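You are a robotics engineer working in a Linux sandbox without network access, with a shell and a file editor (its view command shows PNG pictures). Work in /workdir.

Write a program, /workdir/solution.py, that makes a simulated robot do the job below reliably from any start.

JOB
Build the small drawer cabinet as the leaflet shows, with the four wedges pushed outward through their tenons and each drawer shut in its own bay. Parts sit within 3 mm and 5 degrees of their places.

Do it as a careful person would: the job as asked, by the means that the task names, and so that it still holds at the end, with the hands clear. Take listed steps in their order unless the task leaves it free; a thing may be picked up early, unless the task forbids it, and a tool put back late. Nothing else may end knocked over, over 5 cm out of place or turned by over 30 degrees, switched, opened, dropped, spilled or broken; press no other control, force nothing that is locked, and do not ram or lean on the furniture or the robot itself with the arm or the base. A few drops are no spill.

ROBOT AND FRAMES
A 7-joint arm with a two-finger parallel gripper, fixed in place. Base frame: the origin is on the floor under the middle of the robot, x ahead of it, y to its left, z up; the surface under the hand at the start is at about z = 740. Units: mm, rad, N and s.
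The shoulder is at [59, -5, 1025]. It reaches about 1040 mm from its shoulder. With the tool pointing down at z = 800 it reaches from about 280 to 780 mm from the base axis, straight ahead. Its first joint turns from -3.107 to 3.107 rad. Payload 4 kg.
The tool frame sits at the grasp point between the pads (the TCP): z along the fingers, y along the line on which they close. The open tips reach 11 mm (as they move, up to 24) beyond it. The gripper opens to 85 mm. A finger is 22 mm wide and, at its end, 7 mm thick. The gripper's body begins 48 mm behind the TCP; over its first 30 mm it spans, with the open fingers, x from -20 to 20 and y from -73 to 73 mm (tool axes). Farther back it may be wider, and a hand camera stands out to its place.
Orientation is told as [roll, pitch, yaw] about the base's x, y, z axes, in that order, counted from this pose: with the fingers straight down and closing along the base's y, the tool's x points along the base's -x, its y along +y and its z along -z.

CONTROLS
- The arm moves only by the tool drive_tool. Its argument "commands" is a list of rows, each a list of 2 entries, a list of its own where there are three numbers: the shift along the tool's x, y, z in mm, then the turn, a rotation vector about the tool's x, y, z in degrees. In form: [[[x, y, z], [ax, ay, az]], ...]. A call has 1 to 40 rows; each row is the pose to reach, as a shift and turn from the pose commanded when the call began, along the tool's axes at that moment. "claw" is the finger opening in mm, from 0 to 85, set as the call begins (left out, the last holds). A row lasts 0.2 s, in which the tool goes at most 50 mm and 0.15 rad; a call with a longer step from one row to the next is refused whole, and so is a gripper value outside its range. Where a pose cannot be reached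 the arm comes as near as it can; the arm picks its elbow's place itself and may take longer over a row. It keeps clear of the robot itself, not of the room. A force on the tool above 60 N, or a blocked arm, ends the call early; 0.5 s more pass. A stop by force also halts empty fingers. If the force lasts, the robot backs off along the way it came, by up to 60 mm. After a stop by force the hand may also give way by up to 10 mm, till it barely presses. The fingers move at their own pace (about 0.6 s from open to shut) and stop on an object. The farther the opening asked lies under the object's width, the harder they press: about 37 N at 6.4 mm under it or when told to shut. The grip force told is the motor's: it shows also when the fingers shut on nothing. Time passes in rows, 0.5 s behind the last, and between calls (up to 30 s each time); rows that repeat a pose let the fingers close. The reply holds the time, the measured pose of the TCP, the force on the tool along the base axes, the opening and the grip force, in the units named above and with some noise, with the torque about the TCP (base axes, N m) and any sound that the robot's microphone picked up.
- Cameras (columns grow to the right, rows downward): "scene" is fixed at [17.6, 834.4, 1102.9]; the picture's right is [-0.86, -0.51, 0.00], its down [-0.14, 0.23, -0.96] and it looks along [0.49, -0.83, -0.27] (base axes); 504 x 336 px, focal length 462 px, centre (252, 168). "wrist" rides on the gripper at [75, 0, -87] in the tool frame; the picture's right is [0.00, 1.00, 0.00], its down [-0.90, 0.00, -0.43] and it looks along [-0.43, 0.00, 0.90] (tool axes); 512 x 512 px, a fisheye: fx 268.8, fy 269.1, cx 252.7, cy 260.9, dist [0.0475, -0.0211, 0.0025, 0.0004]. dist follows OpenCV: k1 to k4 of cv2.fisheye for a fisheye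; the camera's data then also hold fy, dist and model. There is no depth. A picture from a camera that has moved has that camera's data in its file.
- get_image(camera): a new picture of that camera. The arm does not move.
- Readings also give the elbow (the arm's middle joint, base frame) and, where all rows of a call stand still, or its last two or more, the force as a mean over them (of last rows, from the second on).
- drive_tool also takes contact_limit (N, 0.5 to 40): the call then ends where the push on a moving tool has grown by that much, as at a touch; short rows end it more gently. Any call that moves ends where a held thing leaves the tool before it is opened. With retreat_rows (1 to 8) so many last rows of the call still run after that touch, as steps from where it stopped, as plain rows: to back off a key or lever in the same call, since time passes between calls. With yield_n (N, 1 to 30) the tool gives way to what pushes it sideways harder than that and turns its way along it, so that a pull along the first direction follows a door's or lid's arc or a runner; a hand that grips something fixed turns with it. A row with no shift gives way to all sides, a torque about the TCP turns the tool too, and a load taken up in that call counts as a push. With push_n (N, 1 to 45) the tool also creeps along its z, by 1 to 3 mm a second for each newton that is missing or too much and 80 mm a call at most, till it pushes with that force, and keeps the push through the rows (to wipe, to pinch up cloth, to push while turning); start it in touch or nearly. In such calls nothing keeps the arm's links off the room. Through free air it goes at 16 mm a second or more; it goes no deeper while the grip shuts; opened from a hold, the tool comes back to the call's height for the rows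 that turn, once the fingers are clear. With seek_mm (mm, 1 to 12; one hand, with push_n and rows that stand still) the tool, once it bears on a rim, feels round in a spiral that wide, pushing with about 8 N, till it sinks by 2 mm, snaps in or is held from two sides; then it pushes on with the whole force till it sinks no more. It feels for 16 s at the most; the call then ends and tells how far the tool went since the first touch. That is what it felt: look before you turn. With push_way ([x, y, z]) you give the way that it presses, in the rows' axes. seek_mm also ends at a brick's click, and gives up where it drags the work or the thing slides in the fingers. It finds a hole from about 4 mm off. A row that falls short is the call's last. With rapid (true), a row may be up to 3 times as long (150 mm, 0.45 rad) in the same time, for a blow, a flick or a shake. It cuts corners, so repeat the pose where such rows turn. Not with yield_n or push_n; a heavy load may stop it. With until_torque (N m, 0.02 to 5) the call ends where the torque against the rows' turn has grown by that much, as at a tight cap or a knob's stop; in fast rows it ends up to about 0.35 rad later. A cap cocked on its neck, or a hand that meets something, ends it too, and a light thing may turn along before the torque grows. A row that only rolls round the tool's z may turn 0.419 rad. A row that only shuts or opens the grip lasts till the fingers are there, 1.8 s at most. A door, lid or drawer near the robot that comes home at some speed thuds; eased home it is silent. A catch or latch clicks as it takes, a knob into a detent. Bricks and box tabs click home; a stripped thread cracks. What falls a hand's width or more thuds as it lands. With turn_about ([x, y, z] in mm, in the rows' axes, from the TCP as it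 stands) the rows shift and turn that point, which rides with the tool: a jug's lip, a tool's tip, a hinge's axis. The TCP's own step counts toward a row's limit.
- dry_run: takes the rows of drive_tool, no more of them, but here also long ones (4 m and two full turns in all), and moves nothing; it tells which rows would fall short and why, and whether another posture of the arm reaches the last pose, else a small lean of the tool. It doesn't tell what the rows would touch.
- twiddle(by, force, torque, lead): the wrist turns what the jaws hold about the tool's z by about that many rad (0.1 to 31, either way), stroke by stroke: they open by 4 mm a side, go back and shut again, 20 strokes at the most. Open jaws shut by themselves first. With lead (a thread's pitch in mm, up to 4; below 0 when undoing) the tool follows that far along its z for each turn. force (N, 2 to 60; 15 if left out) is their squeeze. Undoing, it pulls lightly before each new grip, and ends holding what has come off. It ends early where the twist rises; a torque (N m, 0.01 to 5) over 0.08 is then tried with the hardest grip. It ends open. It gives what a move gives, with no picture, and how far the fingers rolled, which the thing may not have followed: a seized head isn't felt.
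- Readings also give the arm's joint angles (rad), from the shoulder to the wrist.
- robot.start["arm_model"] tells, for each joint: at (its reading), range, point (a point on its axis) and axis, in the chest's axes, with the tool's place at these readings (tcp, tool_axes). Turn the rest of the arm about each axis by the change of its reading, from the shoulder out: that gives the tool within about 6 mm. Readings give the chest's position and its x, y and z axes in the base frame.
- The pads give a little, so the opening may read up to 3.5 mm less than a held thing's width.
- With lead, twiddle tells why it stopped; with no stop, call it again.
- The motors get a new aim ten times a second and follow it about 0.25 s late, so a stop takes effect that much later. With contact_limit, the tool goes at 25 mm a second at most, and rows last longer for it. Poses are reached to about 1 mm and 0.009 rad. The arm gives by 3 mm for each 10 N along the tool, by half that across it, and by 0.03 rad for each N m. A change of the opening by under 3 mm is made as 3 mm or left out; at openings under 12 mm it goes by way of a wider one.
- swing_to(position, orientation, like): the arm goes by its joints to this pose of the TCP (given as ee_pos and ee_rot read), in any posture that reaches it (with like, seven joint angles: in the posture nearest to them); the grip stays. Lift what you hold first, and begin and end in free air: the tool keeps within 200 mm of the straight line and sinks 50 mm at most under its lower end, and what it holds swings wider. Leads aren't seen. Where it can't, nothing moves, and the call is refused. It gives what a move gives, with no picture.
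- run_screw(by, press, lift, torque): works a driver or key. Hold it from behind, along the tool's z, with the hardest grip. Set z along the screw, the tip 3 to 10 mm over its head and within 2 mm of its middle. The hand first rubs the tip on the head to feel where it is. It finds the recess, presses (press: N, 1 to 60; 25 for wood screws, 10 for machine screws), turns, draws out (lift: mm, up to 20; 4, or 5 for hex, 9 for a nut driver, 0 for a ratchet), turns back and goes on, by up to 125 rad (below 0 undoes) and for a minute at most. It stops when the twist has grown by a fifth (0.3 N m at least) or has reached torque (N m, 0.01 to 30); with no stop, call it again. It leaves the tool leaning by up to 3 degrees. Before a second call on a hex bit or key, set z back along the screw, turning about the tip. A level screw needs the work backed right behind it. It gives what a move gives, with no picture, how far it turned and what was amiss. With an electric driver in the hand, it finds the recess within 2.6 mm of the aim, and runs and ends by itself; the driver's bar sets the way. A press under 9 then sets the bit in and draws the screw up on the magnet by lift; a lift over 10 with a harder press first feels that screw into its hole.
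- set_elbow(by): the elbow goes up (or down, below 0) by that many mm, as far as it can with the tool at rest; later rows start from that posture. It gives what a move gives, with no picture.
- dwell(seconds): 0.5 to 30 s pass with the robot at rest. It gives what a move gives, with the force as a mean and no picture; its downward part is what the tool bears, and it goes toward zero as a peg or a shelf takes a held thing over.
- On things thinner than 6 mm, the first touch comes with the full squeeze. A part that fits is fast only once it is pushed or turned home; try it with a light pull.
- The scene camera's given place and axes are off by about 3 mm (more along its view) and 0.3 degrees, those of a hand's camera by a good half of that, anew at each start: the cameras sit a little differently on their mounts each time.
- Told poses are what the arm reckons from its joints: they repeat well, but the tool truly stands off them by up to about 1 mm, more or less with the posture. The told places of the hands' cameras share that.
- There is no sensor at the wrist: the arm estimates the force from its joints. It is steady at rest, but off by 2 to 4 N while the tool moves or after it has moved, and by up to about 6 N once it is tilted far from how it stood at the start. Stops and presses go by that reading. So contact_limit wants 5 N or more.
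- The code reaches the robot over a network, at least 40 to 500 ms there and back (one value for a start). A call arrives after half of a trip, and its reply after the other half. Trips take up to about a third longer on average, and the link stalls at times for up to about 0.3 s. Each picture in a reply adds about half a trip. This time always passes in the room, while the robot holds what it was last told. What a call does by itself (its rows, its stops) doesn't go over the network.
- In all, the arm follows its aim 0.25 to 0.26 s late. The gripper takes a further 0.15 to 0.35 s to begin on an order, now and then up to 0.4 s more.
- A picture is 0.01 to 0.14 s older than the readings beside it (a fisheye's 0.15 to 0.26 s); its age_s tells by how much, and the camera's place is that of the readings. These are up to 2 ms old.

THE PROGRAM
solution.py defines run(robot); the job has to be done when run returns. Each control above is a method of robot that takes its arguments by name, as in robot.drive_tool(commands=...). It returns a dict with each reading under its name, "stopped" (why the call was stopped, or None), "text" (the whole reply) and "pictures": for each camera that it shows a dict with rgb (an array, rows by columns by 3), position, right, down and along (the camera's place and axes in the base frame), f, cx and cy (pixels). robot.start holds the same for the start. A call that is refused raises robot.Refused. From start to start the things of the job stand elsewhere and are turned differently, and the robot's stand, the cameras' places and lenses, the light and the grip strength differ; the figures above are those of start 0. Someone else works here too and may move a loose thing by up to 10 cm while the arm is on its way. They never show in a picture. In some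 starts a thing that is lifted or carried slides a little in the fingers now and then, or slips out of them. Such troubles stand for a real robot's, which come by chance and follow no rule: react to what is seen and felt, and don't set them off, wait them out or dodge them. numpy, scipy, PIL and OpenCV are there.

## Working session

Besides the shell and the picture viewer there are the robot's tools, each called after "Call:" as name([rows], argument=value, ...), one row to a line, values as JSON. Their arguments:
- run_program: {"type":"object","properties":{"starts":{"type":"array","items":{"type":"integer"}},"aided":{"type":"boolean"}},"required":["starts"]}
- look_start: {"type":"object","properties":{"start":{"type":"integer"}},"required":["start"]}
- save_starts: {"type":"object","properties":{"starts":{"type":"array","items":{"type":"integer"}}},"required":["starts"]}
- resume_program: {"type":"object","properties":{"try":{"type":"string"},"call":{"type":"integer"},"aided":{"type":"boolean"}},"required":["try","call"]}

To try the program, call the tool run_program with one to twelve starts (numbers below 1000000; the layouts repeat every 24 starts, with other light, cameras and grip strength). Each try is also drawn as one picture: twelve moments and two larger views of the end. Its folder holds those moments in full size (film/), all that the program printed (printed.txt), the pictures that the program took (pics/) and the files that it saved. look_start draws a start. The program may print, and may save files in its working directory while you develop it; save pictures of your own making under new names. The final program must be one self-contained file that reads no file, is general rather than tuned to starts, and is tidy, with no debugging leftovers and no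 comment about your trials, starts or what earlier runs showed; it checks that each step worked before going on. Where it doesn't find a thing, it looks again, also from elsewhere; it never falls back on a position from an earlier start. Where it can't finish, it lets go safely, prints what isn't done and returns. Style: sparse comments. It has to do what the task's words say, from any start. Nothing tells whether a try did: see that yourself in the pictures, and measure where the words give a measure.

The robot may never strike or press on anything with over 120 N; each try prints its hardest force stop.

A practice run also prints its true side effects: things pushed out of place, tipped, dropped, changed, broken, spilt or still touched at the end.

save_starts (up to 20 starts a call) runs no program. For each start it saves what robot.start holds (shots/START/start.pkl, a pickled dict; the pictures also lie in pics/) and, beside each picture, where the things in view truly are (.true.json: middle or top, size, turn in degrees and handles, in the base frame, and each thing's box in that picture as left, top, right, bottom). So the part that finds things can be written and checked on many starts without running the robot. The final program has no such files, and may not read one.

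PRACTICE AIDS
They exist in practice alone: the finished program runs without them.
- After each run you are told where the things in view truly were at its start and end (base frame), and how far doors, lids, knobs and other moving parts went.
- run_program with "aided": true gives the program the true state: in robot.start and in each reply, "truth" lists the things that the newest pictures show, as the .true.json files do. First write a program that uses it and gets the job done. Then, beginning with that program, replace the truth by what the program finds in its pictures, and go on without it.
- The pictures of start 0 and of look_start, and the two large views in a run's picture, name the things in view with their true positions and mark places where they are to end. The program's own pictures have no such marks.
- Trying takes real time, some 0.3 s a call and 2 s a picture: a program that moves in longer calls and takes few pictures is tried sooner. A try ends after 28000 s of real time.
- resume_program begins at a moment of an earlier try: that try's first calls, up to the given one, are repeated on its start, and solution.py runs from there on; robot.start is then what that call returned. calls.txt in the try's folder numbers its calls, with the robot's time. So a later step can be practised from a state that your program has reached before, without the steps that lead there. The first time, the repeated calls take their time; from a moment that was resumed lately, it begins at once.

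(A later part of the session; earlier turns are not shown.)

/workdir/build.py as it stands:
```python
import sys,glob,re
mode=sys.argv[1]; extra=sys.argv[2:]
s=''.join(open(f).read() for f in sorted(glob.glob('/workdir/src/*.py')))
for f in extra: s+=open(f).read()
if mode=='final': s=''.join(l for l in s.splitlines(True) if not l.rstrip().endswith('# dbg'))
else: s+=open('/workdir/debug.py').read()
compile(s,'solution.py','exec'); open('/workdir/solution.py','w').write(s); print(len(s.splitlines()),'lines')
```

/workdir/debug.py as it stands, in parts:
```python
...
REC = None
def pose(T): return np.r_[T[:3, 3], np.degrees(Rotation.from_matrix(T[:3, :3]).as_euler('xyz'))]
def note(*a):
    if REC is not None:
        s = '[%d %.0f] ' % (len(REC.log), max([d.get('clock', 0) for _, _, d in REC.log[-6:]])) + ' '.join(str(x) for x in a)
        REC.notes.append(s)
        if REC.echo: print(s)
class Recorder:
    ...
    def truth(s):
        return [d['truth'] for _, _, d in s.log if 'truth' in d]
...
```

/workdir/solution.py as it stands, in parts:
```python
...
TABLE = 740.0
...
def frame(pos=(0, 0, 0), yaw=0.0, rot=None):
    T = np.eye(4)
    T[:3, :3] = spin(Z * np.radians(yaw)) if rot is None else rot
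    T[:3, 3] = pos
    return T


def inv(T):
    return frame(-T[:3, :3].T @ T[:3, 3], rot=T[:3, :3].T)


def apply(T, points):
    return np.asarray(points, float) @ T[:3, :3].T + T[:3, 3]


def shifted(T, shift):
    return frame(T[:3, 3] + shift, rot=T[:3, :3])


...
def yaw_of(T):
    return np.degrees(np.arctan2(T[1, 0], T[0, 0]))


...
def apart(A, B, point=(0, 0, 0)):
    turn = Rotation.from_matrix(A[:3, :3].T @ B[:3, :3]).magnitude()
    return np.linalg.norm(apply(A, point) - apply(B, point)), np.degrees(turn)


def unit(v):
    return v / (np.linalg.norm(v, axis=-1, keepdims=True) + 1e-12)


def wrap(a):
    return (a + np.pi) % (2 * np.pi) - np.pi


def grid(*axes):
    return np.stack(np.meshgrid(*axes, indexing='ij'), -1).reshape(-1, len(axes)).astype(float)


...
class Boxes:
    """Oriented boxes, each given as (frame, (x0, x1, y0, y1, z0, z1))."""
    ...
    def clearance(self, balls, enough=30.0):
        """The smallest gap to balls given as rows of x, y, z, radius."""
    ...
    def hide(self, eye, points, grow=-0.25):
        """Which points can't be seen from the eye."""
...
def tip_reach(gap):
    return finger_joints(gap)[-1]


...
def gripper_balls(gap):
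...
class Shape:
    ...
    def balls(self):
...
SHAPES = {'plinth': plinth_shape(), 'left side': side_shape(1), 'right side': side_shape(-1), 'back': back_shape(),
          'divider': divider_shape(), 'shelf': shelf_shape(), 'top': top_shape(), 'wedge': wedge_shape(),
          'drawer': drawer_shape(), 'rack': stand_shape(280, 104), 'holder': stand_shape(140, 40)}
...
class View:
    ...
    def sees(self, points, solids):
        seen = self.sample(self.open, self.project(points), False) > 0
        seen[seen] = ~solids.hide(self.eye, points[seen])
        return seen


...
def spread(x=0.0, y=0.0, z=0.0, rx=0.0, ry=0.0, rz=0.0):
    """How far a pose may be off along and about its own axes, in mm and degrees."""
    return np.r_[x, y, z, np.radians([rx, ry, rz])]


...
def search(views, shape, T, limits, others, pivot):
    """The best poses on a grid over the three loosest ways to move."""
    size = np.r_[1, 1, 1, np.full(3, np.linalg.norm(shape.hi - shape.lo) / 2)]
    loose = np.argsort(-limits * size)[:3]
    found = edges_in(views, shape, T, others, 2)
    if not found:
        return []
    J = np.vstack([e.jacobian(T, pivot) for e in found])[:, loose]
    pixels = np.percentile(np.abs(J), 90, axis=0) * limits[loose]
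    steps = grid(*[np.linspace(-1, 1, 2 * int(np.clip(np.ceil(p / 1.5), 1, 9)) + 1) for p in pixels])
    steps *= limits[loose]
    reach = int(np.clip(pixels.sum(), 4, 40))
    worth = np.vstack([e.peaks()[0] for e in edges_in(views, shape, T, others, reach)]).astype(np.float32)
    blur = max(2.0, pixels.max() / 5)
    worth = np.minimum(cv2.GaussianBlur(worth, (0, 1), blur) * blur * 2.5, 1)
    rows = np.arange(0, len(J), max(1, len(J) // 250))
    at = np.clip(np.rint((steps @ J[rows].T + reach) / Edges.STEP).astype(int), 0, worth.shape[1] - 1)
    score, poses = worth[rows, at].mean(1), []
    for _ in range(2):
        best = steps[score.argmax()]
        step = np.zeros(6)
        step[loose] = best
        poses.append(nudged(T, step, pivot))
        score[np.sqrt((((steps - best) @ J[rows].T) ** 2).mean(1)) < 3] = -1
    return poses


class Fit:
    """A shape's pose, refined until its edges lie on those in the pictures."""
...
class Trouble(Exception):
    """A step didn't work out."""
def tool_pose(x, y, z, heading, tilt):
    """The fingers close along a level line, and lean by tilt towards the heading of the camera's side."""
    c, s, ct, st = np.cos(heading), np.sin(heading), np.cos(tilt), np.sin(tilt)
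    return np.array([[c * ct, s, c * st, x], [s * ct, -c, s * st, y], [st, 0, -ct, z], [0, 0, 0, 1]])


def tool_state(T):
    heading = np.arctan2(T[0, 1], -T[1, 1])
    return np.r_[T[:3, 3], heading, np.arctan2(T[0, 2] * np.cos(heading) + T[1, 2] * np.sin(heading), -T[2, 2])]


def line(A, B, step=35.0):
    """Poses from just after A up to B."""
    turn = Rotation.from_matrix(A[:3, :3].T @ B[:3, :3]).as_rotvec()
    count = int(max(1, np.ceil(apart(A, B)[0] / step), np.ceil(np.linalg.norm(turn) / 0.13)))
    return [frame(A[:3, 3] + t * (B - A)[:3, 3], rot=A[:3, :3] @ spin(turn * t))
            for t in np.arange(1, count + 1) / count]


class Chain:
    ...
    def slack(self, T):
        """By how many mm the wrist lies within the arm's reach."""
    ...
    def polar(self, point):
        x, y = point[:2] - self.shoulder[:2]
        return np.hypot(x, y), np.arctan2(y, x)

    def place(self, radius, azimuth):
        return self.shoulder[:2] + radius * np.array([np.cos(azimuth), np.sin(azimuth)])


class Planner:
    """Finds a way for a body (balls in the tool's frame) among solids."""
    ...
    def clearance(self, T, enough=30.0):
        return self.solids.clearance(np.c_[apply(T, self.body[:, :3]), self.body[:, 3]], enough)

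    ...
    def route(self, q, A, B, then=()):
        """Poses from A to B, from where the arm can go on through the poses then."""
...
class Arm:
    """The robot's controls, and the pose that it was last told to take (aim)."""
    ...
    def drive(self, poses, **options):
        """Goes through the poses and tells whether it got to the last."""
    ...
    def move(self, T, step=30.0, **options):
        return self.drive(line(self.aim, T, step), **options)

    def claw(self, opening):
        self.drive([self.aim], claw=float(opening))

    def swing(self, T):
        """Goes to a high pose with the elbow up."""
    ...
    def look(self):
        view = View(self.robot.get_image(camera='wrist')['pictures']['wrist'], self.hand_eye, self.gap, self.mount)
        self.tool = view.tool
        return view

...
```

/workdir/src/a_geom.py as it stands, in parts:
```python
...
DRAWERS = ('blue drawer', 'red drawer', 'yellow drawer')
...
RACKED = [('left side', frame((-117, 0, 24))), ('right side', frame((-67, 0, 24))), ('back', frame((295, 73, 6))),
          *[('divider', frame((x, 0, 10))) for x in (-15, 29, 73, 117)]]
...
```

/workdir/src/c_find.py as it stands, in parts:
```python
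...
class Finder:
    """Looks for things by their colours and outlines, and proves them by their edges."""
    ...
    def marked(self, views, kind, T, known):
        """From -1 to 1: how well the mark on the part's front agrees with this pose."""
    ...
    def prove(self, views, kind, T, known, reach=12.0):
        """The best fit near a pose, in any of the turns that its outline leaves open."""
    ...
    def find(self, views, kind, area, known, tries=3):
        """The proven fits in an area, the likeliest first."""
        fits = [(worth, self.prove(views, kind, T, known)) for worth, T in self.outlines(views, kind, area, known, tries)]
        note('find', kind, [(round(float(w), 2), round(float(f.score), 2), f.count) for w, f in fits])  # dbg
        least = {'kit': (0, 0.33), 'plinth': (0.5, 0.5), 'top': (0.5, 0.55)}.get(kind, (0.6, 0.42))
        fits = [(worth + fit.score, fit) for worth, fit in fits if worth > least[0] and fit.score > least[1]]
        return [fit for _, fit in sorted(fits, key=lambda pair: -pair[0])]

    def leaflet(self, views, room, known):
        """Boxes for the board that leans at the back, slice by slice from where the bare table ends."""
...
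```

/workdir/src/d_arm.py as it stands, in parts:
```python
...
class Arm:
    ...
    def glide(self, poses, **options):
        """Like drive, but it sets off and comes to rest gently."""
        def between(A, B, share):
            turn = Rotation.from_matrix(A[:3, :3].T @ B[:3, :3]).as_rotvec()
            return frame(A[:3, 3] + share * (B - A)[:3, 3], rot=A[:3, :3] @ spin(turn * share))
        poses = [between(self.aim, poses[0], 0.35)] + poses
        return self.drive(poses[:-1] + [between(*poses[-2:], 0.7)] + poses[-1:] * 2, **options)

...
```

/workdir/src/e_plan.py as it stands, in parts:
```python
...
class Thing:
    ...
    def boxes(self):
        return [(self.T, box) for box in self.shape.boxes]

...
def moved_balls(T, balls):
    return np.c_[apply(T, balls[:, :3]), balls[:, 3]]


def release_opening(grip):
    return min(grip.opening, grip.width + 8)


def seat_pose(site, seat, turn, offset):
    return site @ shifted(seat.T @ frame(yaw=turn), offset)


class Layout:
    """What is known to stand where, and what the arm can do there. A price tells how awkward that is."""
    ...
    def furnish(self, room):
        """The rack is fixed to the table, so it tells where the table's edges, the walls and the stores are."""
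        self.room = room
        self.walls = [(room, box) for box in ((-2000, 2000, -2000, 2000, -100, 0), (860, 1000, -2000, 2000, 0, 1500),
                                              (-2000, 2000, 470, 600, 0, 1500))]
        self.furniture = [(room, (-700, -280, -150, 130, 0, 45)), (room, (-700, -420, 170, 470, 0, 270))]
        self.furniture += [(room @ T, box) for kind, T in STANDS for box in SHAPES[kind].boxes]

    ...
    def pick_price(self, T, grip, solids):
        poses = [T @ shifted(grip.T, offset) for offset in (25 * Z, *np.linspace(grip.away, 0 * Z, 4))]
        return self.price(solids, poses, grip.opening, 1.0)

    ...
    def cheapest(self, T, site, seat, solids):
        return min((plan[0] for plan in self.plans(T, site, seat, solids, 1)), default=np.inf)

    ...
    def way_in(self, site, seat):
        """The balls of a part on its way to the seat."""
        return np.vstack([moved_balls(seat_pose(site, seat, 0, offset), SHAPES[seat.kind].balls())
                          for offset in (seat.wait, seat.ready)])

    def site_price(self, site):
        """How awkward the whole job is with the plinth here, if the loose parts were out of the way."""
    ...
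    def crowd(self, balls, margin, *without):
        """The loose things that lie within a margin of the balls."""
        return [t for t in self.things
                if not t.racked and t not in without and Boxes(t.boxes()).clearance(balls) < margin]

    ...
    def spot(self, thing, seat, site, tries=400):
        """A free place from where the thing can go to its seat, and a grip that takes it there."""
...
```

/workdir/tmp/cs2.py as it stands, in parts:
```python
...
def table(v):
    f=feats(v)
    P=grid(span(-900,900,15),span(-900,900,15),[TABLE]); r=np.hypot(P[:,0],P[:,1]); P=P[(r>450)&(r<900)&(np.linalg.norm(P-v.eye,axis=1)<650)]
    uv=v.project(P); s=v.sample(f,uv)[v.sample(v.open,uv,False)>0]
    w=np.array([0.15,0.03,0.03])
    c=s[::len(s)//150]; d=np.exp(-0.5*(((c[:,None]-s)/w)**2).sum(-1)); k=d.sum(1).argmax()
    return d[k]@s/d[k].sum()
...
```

```bash
cd /workdir && cat > src/f_hand.py <<'E'


# ---------------------------------------------------------------- looking and handling

LOOSE = ('plinth', 'top', 'shelf', 'shelf', *DRAWERS, 'wedge', 'wedge', 'wedge', 'wedge')


class Worker:
    """Moves about, keeps the layout up to date, and takes and sets down things."""

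    def __init__(self, robot):
        self.arm = Arm(robot)
        self.chain, self.layout = self.arm.chain, Layout(self.arm.chain)
        self.finder = self.held = self.hold = self.grip = None

    def planner(self, opening=None):
        gaps = {round(min(self.arm.gap, 85))} | ({round(opening)} if opening is not None else set())
        body = [gripper_balls(gap) for gap in gaps]
        if self.held:
            body.append(moved_balls(self.hold, self.held.shape.balls()))
        return Planner(self.chain, self.layout.solids(self.held), np.vstack(body), 32 if self.held else 45)

    def reach(self, T, then=(), opening=None):
        """Goes to a pose if there is a way."""
        poses = self.planner(opening).route(self.arm.q, self.arm.aim, T, then)
        if poses is None:
            return False
        if not self.arm.glide(poses, **({} if opening is None else {'claw': float(opening)})):
            raise Trouble('the arm was stopped on its way')
        return True

    def go(self, T, then=(), opening=None):
        if self.reach(T, then, opening):
            return
        note('no route', pose(T), self.arm.q)  # dbg
        high = self.lookout(self.chain.polar(self.arm.aim[:3, 3])[1], 440, 1130, 0)
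        if self.held:
            high = tool_pose(*high[:2, 3], 1180, *tool_state(self.arm.aim)[3:])
        if self.reach(high):
            self.arm.swing(high)
        if not self.reach(T, then, opening):
            raise Trouble('the arm finds no way')

    def lookout(self, azimuth, radius, height, tilt):
        return tool_pose(*self.chain.place(radius, azimuth), height, azimuth, np.radians(tilt))

    def scan(self, xs, radius, height, tilt):
        """Pictures from above, in the directions of these places along the table."""
        views = []
        for x in xs:
            azimuth = self.chain.polar(apply(self.layout.room, (x, 0, 0)))[1]
            if self.reach(self.lookout(azimuth, radius, height, tilt), opening=0):
                views.append(self.arm.look())
        return views

    def watch(self, thing, distance, earlier=(), across=None):
        """A picture of a thing from near by, taken otherwise than the earlier ones."""
        planner, cover = self.planner(), Boxes(self.layout.cover(thing, self.held))
        lo, hi = thing.shape.lo, thing.shape.hi
        points = apply(thing.T, grid(*np.linspace(lo, hi, 4).T[:2], (lo[2] + 3, hi[2])))
        centre, azimuth, options = thing.centre, self.chain.polar(thing.centre)[1], []
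        for turn, tilt, scale in itertools.product(range(-150, 181, 30), (-20, 0, 20, 40, 58), (1, 1.3, 1.7)):
            T = tool_pose(0, 0, 0, azimuth + np.radians(turn), np.radians(tilt))
            T = shifted(T, centre - apply(T, (75 - 0.11 * distance * scale, 0, distance * scale - 87)))
            if self.chain.slack(T) < 8 or planner.clearance(T, 20) < 20:
                continue
            eye = (T @ self.arm.hand_eye)[:3, 3]
            shift, angle = apart(self.arm.aim, T)
            price = shift / 500 + angle / 150 + abs(turn) / 300 + abs(tilt) / 70 + 2 * scale
            price += 6 * cover.hide(eye, points).mean()
            price += sum(2.5 * np.exp(-(apart(view.tool, T)[1] / 60) ** 2) for view in earlier)
            if across is not None:
                price += 5 * max(0, 0.55 - abs(unit(eye - centre) @ across))
            options.append((price, T))
        for _, T in sorted(options, key=lambda option: option[0])[:4]:
            if self.reach(T):
                return self.arm.look()
        raise Trouble(f'no view of the {thing.kind}')

    def find_rack(self):
        arm, views = self.arm, []
        arm.move(shifted(arm.aim, Z * max(0, 1090 - arm.aim[2, 3])), claw=0.0)
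        arm.swing(self.lookout(np.radians(30), 400, 1120, 10))
        for azimuth in (30, 62, 5, 95, -25):
            self.go(self.lookout(np.radians(azimuth), 490, 1120, 12))
            views.append(arm.look())
            self.finder = Finder(views)
            found = views[1:] and self.finder.find(views, 'kit', (frame((0, 0, TABLE)), (-400, 1000, -800, 1000)), [], 8)
            if found:
                return views, found[0].T
        raise Trouble('the rack is nowhere to be seen')

    def collect(self, views, kinds):
        """Adds the things of these kinds that the views show, and returns the kinds that are still missing."""
        layout, missing = self.layout, []
        for kind in dict.fromkeys(kinds):
            need = kinds.count(kind)
            fits = self.finder.find(views, kind, (layout.room, (-280, 860, -240, 400)), layout.cover(), need + 2)
            layout.things += [Thing(kind, fit.T) for fit in fits[:need]]
            missing += [kind] * (need - len(fits))
        return missing

    def hunt(self, kinds):
        """Looks for things all over the table, from one side after another."""
        views = []
        for xs, *stance in (((-120, 120, 330, 520), 660, 1050, 22), ((600, 350, 100, -150), 430, 1060, 5),
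                            ((-200, 0, 220, 420, 640), 610, 1000, 45), ((680, 430, 200, -50), 590, 1010, 0)):
            if kinds:
                views = views[-5:] + self.scan(xs, *stance)
                kinds = self.collect(views, kinds)
        if kinds:
            raise Trouble('not found: ' + ', '.join(kinds))

    def survey(self):
        layout = self.layout
        views, room = self.find_rack()
        layout.furnish(room)
        layout.things = [Thing(kind, room @ T) for kind, T in RACKED]
        layout.walls.append((room, (320, 860, 150, 470, 0, 270)))
        views += self.scan((-100, 130, 360, 600), 590, 1090, 14)
        self.hunt(self.collect(views, ['plinth']))
        layout.cabinet = layout.things[-1]
        self.calibrate(views)
        room = Fit(views, SHAPES['kit'], room, spread(5, 5, 0, 0, 0, 1), layout.cabinet.boxes()).T
        layout.furnish(frame((*room[:2, 3], layout.cabinet.T[2, 3]), yaw_of(room)))
        layout.things = [Thing(kind, layout.room @ T) for kind, T in RACKED] + [layout.cabinet]
        missing = self.collect(views, LOOSE[1:-4])
        layout.furniture += self.finder.leaflet(views, layout.room, layout.cover())
        self.hunt(missing + self.collect(views, LOOSE[-4:]))
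        for thing in layout.things:  # dbg
            note(thing.kind, pose(inv(layout.room) @ thing.T), versus(thing))  # dbg

    def calibrate(self, far):
        """Finds the camera's true place on the hand, and the plinth's front, from views round the plinth."""
        plinth = self.layout.cabinet
        for _ in range(3):
            views, cover = [], self.layout.cover(plinth)
            for k in range(4):
                views.append(self.watch(plinth, 215, views, plinth.T[:3, 1] if k == 3 else None))
            fits = self.finder.find(views[-1:], 'plinth', (plinth.T, (-260, 260, -260, 260)), cover, 2)
            if fits:
                plinth.T = max((fits[0].T, fits[0].T @ frame(yaw=180)),
                               key=lambda T: self.finder.marked(views, 'plinth', T, cover))
                plinth.T, score = calibrate(views, plinth.shape, plinth.T, cover)
                note('calibrated', round(score, 2), pose(self.arm.mount), pose(plinth.T))  # dbg
                if score > 0.55:
                    return
            self.arm.mount[:] = np.eye(4)
        raise Trouble('the camera could not be checked against the plinth')

    def follow(self, thing, views, reach=6.0):
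        """Measures a thing that should be about where it was. Tells whether it is."""
        size = np.linalg.norm((thing.shape.hi - thing.shape.lo)[:2])
        limits = spread(reach, reach, 0, 0, 0, min(8.0, 110 * reach / size))
        if thing.racked:
            limits = spread(2.5, 2.5, 0.3, 0.7, 0.7, 1.5)
        fit = Fit(views, thing.shape, thing.T, limits, self.layout.cover(thing), (0, 0, 0) if thing.racked else None)
        note('follow', thing.kind, round(fit.score, 2), fit.count, pose(inv(thing.T) @ fit.T), versus(thing, fit.T))  # dbg
        if fit.score > 0.45 and fit.count > 20:
            thing.T = fit.T
            return True
        return False

    def refind(self, thing, view):
        """Looks round the place where a loose thing was."""
        area = frame((*thing.T[:2, 3], self.layout.room[2, 3])), (-220, 220, -220, 220)
        fits = self.finder.find([view], thing.kind, area, self.layout.cover(thing))
        if fits:
            note('moved', thing.kind, pose(inv(thing.T) @ fits[0].T))  # dbg
            thing.T = fits[0].T
        return bool(fits)

    def review(self, view, *without):
        """Follows the loose things that a picture shows well."""
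        for thing in self.layout.things:
            if thing.racked or thing in without or thing.shape is not SHAPES[thing.kind]:
                continue
            points = apply(thing.T, grid(*np.linspace(thing.shape.lo, thing.shape.hi, 4).T[:2], [thing.shape.hi[2] / 2]))
            if (np.linalg.norm(thing.centre - view.eye) < 330
                    and view.sees(points, Boxes(self.layout.cover(thing))).mean() > 0.9):
                if not self.follow(thing, [view], 4.0):
                    self.refind(thing, view)

    def inspect(self, thing):
        """Looks at a thing from near by until its place and its front are sure."""
        size, views = np.linalg.norm(thing.shape.hi - thing.shape.lo), []
        for lost in range(4):
            across = thing.T[:3, 0] if thing.kind == 'wedge' else None
            view = self.watch(thing, max(150, 0.8 * size), views, across)
            views.append(view)
            if not self.follow(thing, [view]):
                if thing.racked or not self.refind(thing, view):
                    wide = self.watch(thing, 330, views)
                    if thing.racked or not self.refind(thing, wide):
                        continue
                views = []
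                continue
            self.review(view, thing)
            if thing.kind not in MARKS and thing.kind != 'wedge':
                return
            fit = self.finder.prove(views, thing.kind, thing.T, self.layout.cover(thing), 4.0)
            note('inspect', thing.kind, round(fit.score, 2), round(fit.lead, 2), versus(thing, fit.T))  # dbg
            if fit.score > 0.45 and fit.lead > 0.07:
                thing.T = fit.T
                return
        raise Trouble(f'the {thing.kind} is not where it was')

    def take(self, thing, grip):
        arm, planned = self.arm, thing.T
        self.go(thing.T @ shifted(grip.T, grip.away), [thing.T @ grip.T], grip.opening)
        view = arm.look()
        if not self.follow(thing, [view], 4.0) or apart(planned, thing.T)[0] > 5:
            raise Trouble(f'the {thing.kind} has moved')
        self.review(view, thing)
        if self.layout.pick_price(thing.T, grip, self.layout.solids(thing)) == np.inf:
            raise Trouble(f'something is in the way of the {thing.kind}')
        above, G = thing.T @ shifted(grip.T, grip.away), thing.T @ grip.T
        if arm.drive([above] + line(above, G, 5) + [G], contact_limit=12.0):
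            reached = arm.tool
            arm.claw(0)
            note('gripped', thing.kind, 'gap', arm.gap, 'off', pose(inv(G) @ reached), 'F', arm.force)  # dbg
            if abs(arm.gap - grip.width) < 3:
                self.held, self.grip = thing, grip
                self.hold = shifted(inv(grip.T), (inv(reached) @ G)[:3, 3] * (1, 0, 1))
                return self.lift()
        arm.claw(grip.opening)
        arm.move(above)
        raise Trouble(f'the {thing.kind} could not be gripped')

    def lift(self):
        arm = self.arm
        height = next((h for h in (60, 40) if self.chain.slack(shifted(arm.aim, Z * h)) > 10), 25)
        arm.glide(line(arm.aim, shifted(arm.aim, Z * 20), 7) + line(shifted(arm.aim, Z * 20), shifted(arm.aim, Z * height), 15))
        self.check_grip()

    def check_grip(self):
        if abs(self.arm.gap - self.grip.width) > 3:
            raise Trouble(f'the {self.held.kind} has slipped out')

    def see_held(self, view):
        """Measures how the held thing lies in the fingers."""
        self.check_grip()
        thing, closing = self.held, np.abs(self.grip.T[:3, 1]).round()
        thing.T, pivot, cover = view.tool @ self.hold, inv(self.hold)[:3, 3], self.layout.cover(thing)
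        tight = Fit([view], thing.shape, thing.T, spread(*(1.2 - 0.6 * closing), 0.8, 0.8, 0.8), cover, pivot, False)
        wide = Fit([view], thing.shape, thing.T, spread(*(9 - 8.3 * closing), *(1 + 8 * closing)), cover, pivot)
        fit = wide if wide.score > tight.score + 0.07 else tight
        note('held', thing.kind, round(tight.score, 2), round(wide.score, 2), fit.count, pose(inv(thing.T) @ tight.T), pose(inv(thing.T) @ wide.T))  # dbg
        if fit.score > 0.35:
            thing.T, self.hold = fit.T, inv(view.tool) @ fit.T

    def let_go(self, way):
        arm, thing = self.arm, self.held
        thing.T, self.held = arm.tool @ self.hold, None
        arm.claw(release_opening(self.grip))
        arm.glide(line(arm.aim, shifted(arm.aim, way * 0.3), 8) + line(shifted(arm.aim, way * 0.3), shifted(arm.aim, way), 20))

    def set_down(self, T):
        arm, thing = self.arm, self.held
        self.go(shifted(T, Z * 45) @ inv(self.hold), [T @ inv(self.hold)])
        view = arm.look()
        self.see_held(view)
        self.review(view, thing)
        low = T @ inv(self.hold)
        arm.drive(line(arm.aim, shifted(low, Z * 20), 15))
        arm.drive(line(arm.aim, shifted(low, -Z * 0.7), 4) + [shifted(low, -Z * 0.7)], contact_limit=8.0)
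        self.let_go(self.grip.away[2] * Z)
        thing.T = frame((*thing.T[:2, 3], T[2, 3]), yaw_of(thing.T))
E
cat > src/g_job.py <<'E'


# ---------------------------------------------------------------- the job

class Builder(Worker):
    def __init__(self, robot):
        super().__init__(robot)
        self.done = 0

    def solids_for(self, thing, seat, site):
        stage = Thing('plinth', site, STAGES[seat.index])
        return self.layout.solids(thing, self.layout.cabinet, extra=stage.boxes())

    def fetch(self, thing, seat, site):
        """Lays a thing where it is in no one's way and can be taken to its seat."""
        self.inspect(thing)
        T, grip = self.layout.spot(thing, seat, site)
        if grip is None:
            raise Trouble(f'there is no way to bring the {thing.kind} nearer')
        note('fetch', thing.kind, pose(inv(self.layout.room) @ thing.T), pose(inv(self.layout.room) @ T), tool_state(grip.T))  # dbg
        self.take(thing, grip)
        self.set_down(T)

    def seat_for(self, thing):
        return [seat for seat in SEATS if seat.kind == thing.kind][-1]

    def place_plinth(self):
        layout, plinth = self.layout, self.layout.cabinet
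        if layout.site_price(plinth.T) < 14:
            return
        _, site, grip = layout.site()
        if grip is None:
            raise Trouble('there is no good place for the plinth')
        note('site', pose(inv(layout.room) @ site))  # dbg
        for thing in layout.crowd(moved_balls(site, plinth.shape.balls()), 9, plinth):
            self.fetch(thing, self.seat_for(thing), site)
        self.inspect(plinth)
        self.take(plinth, grip)
        self.set_down(site)
        self.inspect(plinth)

    def lay_out(self):
        """Fetches the loose parts that the cabinet would hem in later."""
        layout, site = self.layout, self.layout.cabinet.T
        for thing in [t for t in layout.things if not t.racked and t is not layout.cabinet]:
            seat = self.seat_for(thing)
            solids = self.solids_for(thing, seat, site)
            later = min(grip.cost + layout.pick_price(thing.T, grip, solids) for grip in GRIPS[thing.kind])
            now = min(grip.cost + layout.pick_price(thing.T, grip, layout.solids(thing)) for grip in GRIPS[thing.kind])
            if later == np.inf and now < np.inf:
                self.fetch(thing, seat, site)

    def choose(self, seat):
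        """The thing for a seat, looked at from near by, and the grip and turn to put it in with."""
        layout, site = self.layout, self.layout.cabinet.T
        for other in layout.crowd(layout.way_in(site, seat), 6, layout.cabinet):
            if other.kind != seat.kind or seat.kind not in DRAWERS:
                self.fetch(other, self.seat_for(other), site)
        queue = layout.queue(seat.kind, site)
        thing = next((t for t in queue if layout.cheapest(t.T, site, seat, layout.solids(t)) < np.inf), queue[0])
        for _ in range(3):
            self.inspect(thing)
            site = layout.cabinet.T
            plans = layout.plans(thing.T, site, seat, layout.solids(thing))
            if plans:
                return (thing, *plans[0][1:])
            others = [t for t in layout.things if not t.racked and t not in (thing, layout.cabinet)]
            blocker = next((t for t in others if layout.cheapest(None if not thing.racked else thing.T, site, seat, layout.solids(thing, t)) < np.inf), None)
            if thing.racked or layout.cheapest(None, site, seat, layout.solids(thing)) == np.inf:
                if blocker is None:
                    break
                self.fetch(blocker, self.seat_for(blocker), site)
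            else:
                self.fetch(thing, seat, site)
        raise Trouble(f'the {seat.name} is out of reach')

    def see_cabinet(self, view):
        cabinet = self.layout.cabinet
        fit = Fit([view], cabinet.shape, cabinet.T, spread(5, 5, 0.4, 0, 0, 2), self.layout.cover(cabinet), (0, 0, 0))
        note('cabinet', round(fit.score, 2), fit.count, pose(inv(cabinet.T) @ fit.T), versus(cabinet, fit.T))  # dbg
        if fit.score < 0.4:
            raise Trouble('the cabinet is not where it was')
        cabinet.T = frame((*fit.T[:2, 3], cabinet.T[2, 3]), yaw_of(fit.T))
        return fit.T

    def measure(self, seat, turn):
        """Looks at the held part and the cabinet. Returns the cabinet's pose and the part's offset from its seat."""
        view = self.arm.look()
        self.see_held(view)
        site = self.see_cabinet(view)
        return site, inv(site) @ self.held.T @ inv(seat.T @ frame(yaw=turn))

    def put_in(self, seat, turn):
        arm, cabinet = self.arm, self.layout.cabinet

        def tool_at(site, offset):
            return seat_pose(site, seat, turn, offset) @ inv(self.hold)

        def offset_of(site):
            return (inv(site) @ self.held.T)[:3, 3] - seat.T[:3, 3]

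        self.go(tool_at(cabinet.T, seat.wait), [tool_at(cabinet.T, seat.ready), tool_at(cabinet.T, seat.free)])
        way = unit(seat.free - seat.ready)
        for attempt in range(4):
            site, _ = self.measure(seat, turn)
            if attempt == 0:
                arm.move(tool_at(site, (seat.wait + seat.ready) / 2 if seat.kind == 'wedge' else seat.ready), 8)
                site, _ = self.measure(seat, turn)
            arm.move(tool_at(site, seat.ready), 8)
            note('ready', seat.name, pose(inv(tool_at(site, seat.ready)) @ arm.tool), 'F', arm.force)  # dbg
            start, entered, end = (tool_at(site, o) for o in (seat.ready, seat.ready + 12 * way, seat.free + 1.2 * way))
            through = arm.drive(line(start, entered, 2.5) + line(entered, end, 5) + [end], contact_limit=12.0)
            note('pushed', through, 'F', arm.force, arm.reply['torque'], arm.reply.get('sound'), arm.reply.get('sounds'))  # dbg
            site, error = self.measure(seat, turn)
            short = (seat.free - offset_of(site)) @ way
            note('short %.1f' % short, offset_of(site), pose(error)[3:], versus(self.held))  # dbg
            if short < 1.8:
                return
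            arm.move(shifted(arm.aim, -site[:3, :3] @ way * (np.linalg.norm(seat.free - seat.ready) - short)), 8)
        raise Trouble(f'the {seat.name} does not go in')

    def shut(self, seat):
        """Pushes a drawer home with a fingertip on each side of its knob."""
        arm, site = self.arm, self.layout.cabinet.T

        def pusher(site, y):
            T = tool_pose(0, 0, 0, -np.pi / 2, np.radians(-36))
            low, front = apply(T, (11, 0, tip_reach(26)))[2], apply(T, (-11, 0, tip_reach(26)))[1]
            return site @ shifted(T, seat.T[:3, 3] + (0, y - 39 - front, 5 - low))

        self.go(pusher(site, seat.free[1] - 24), [pusher(site, 0)], 26)
        site = self.see_cabinet(arm.look())
        arm.drive(line(arm.aim, pusher(site, 0.6), 4) + [pusher(site, 0.6)], contact_limit=14.0)
        arm.move(pusher(site, -30), 12)

    def build(self, seat):
        layout = self.layout
        thing, grip, turn = self.choose(seat)
        note('==', seat.name, tool_state(grip.T), grip.opening, turn)  # dbg
        self.take(thing, grip)
        self.put_in(seat, turn)
        site = layout.cabinet.T
        if seat.kind in DRAWERS:
            self.let_go(site[:3, :3] @ (0, -40, 30))
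            self.shut(seat)
            thing.T = layout.cabinet.T @ seat.T
        else:
            self.let_go(site[:3, :3] @ (0, -14, 14) + 30 * Z if seat.kind == 'shelf' else Z * max(grip.away[2], 45))
        view = self.arm.look()
        site = self.see_cabinet(view)
        fit = Fit([view], thing.shape, seat_pose(site, seat, 0, 0 * Z), spread(3, 3, 3, 2, 2, 2), layout.cover(thing))
        note('seated', seat.name, round(fit.score, 2), fit.count, pose(inv(seat_pose(site, seat, 0, 0 * Z)) @ fit.T), versus(thing, fit.T))  # dbg
        layout.things.remove(thing)
        self.done += 1
        layout.cabinet.shape = STAGES[self.done]

    def work(self):
        self.survey()
        self.place_plinth()
        self.lay_out()
        for seat in SEATS[:LIMIT]:
            self.build(seat)


def run(robot):
    builder = Builder(robot)
    builder.work()
E
cat >> debug.py <<'E'
LIMIT = 99
NAMES = {'plinth': ('cabinet plinth', 12), 'left side': ('left cabinet side', 86.5), 'right side': ('right cabinet side', 86.5), 'back': ('white back panel', 75.5), 'divider': ('brown divider', 24.5),
         'shelf': ('lipped shelf', 11.5), 'top': ('crested top board', 29), 'wedge': ('dark wedge', 8), **{d: (d, 20) for d in DRAWERS}}
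def versus(thing, T=None):
    if REC is None or not REC.truth(): return ''
    T = thing.T if T is None else T; name, z = NAMES[thing.kind]; c = apply(T, (0, -8 if thing.kind in DRAWERS else 0, z))
    ts = [t for t in REC.truth()[-1] if t['name'] == name]
    if not ts: return ''
    t = min(ts, key=lambda t: np.linalg.norm(c - t['centre']))
    if np.linalg.norm(c - t['centre']) > 30: return 'true?'
    return 'err %s %.0f tilt %s' % (np.round(c - t['centre'], 1), np.degrees(wrap(np.radians(yaw_of(T) + 90 * (thing.kind == 'wedge') - t['yaw']))), t['tilt'])
E
python3 build.py dbg && sed -i 's/^LIMIT = 99/LIMIT = 5/' solution.py
```

```text
1630 lines
```

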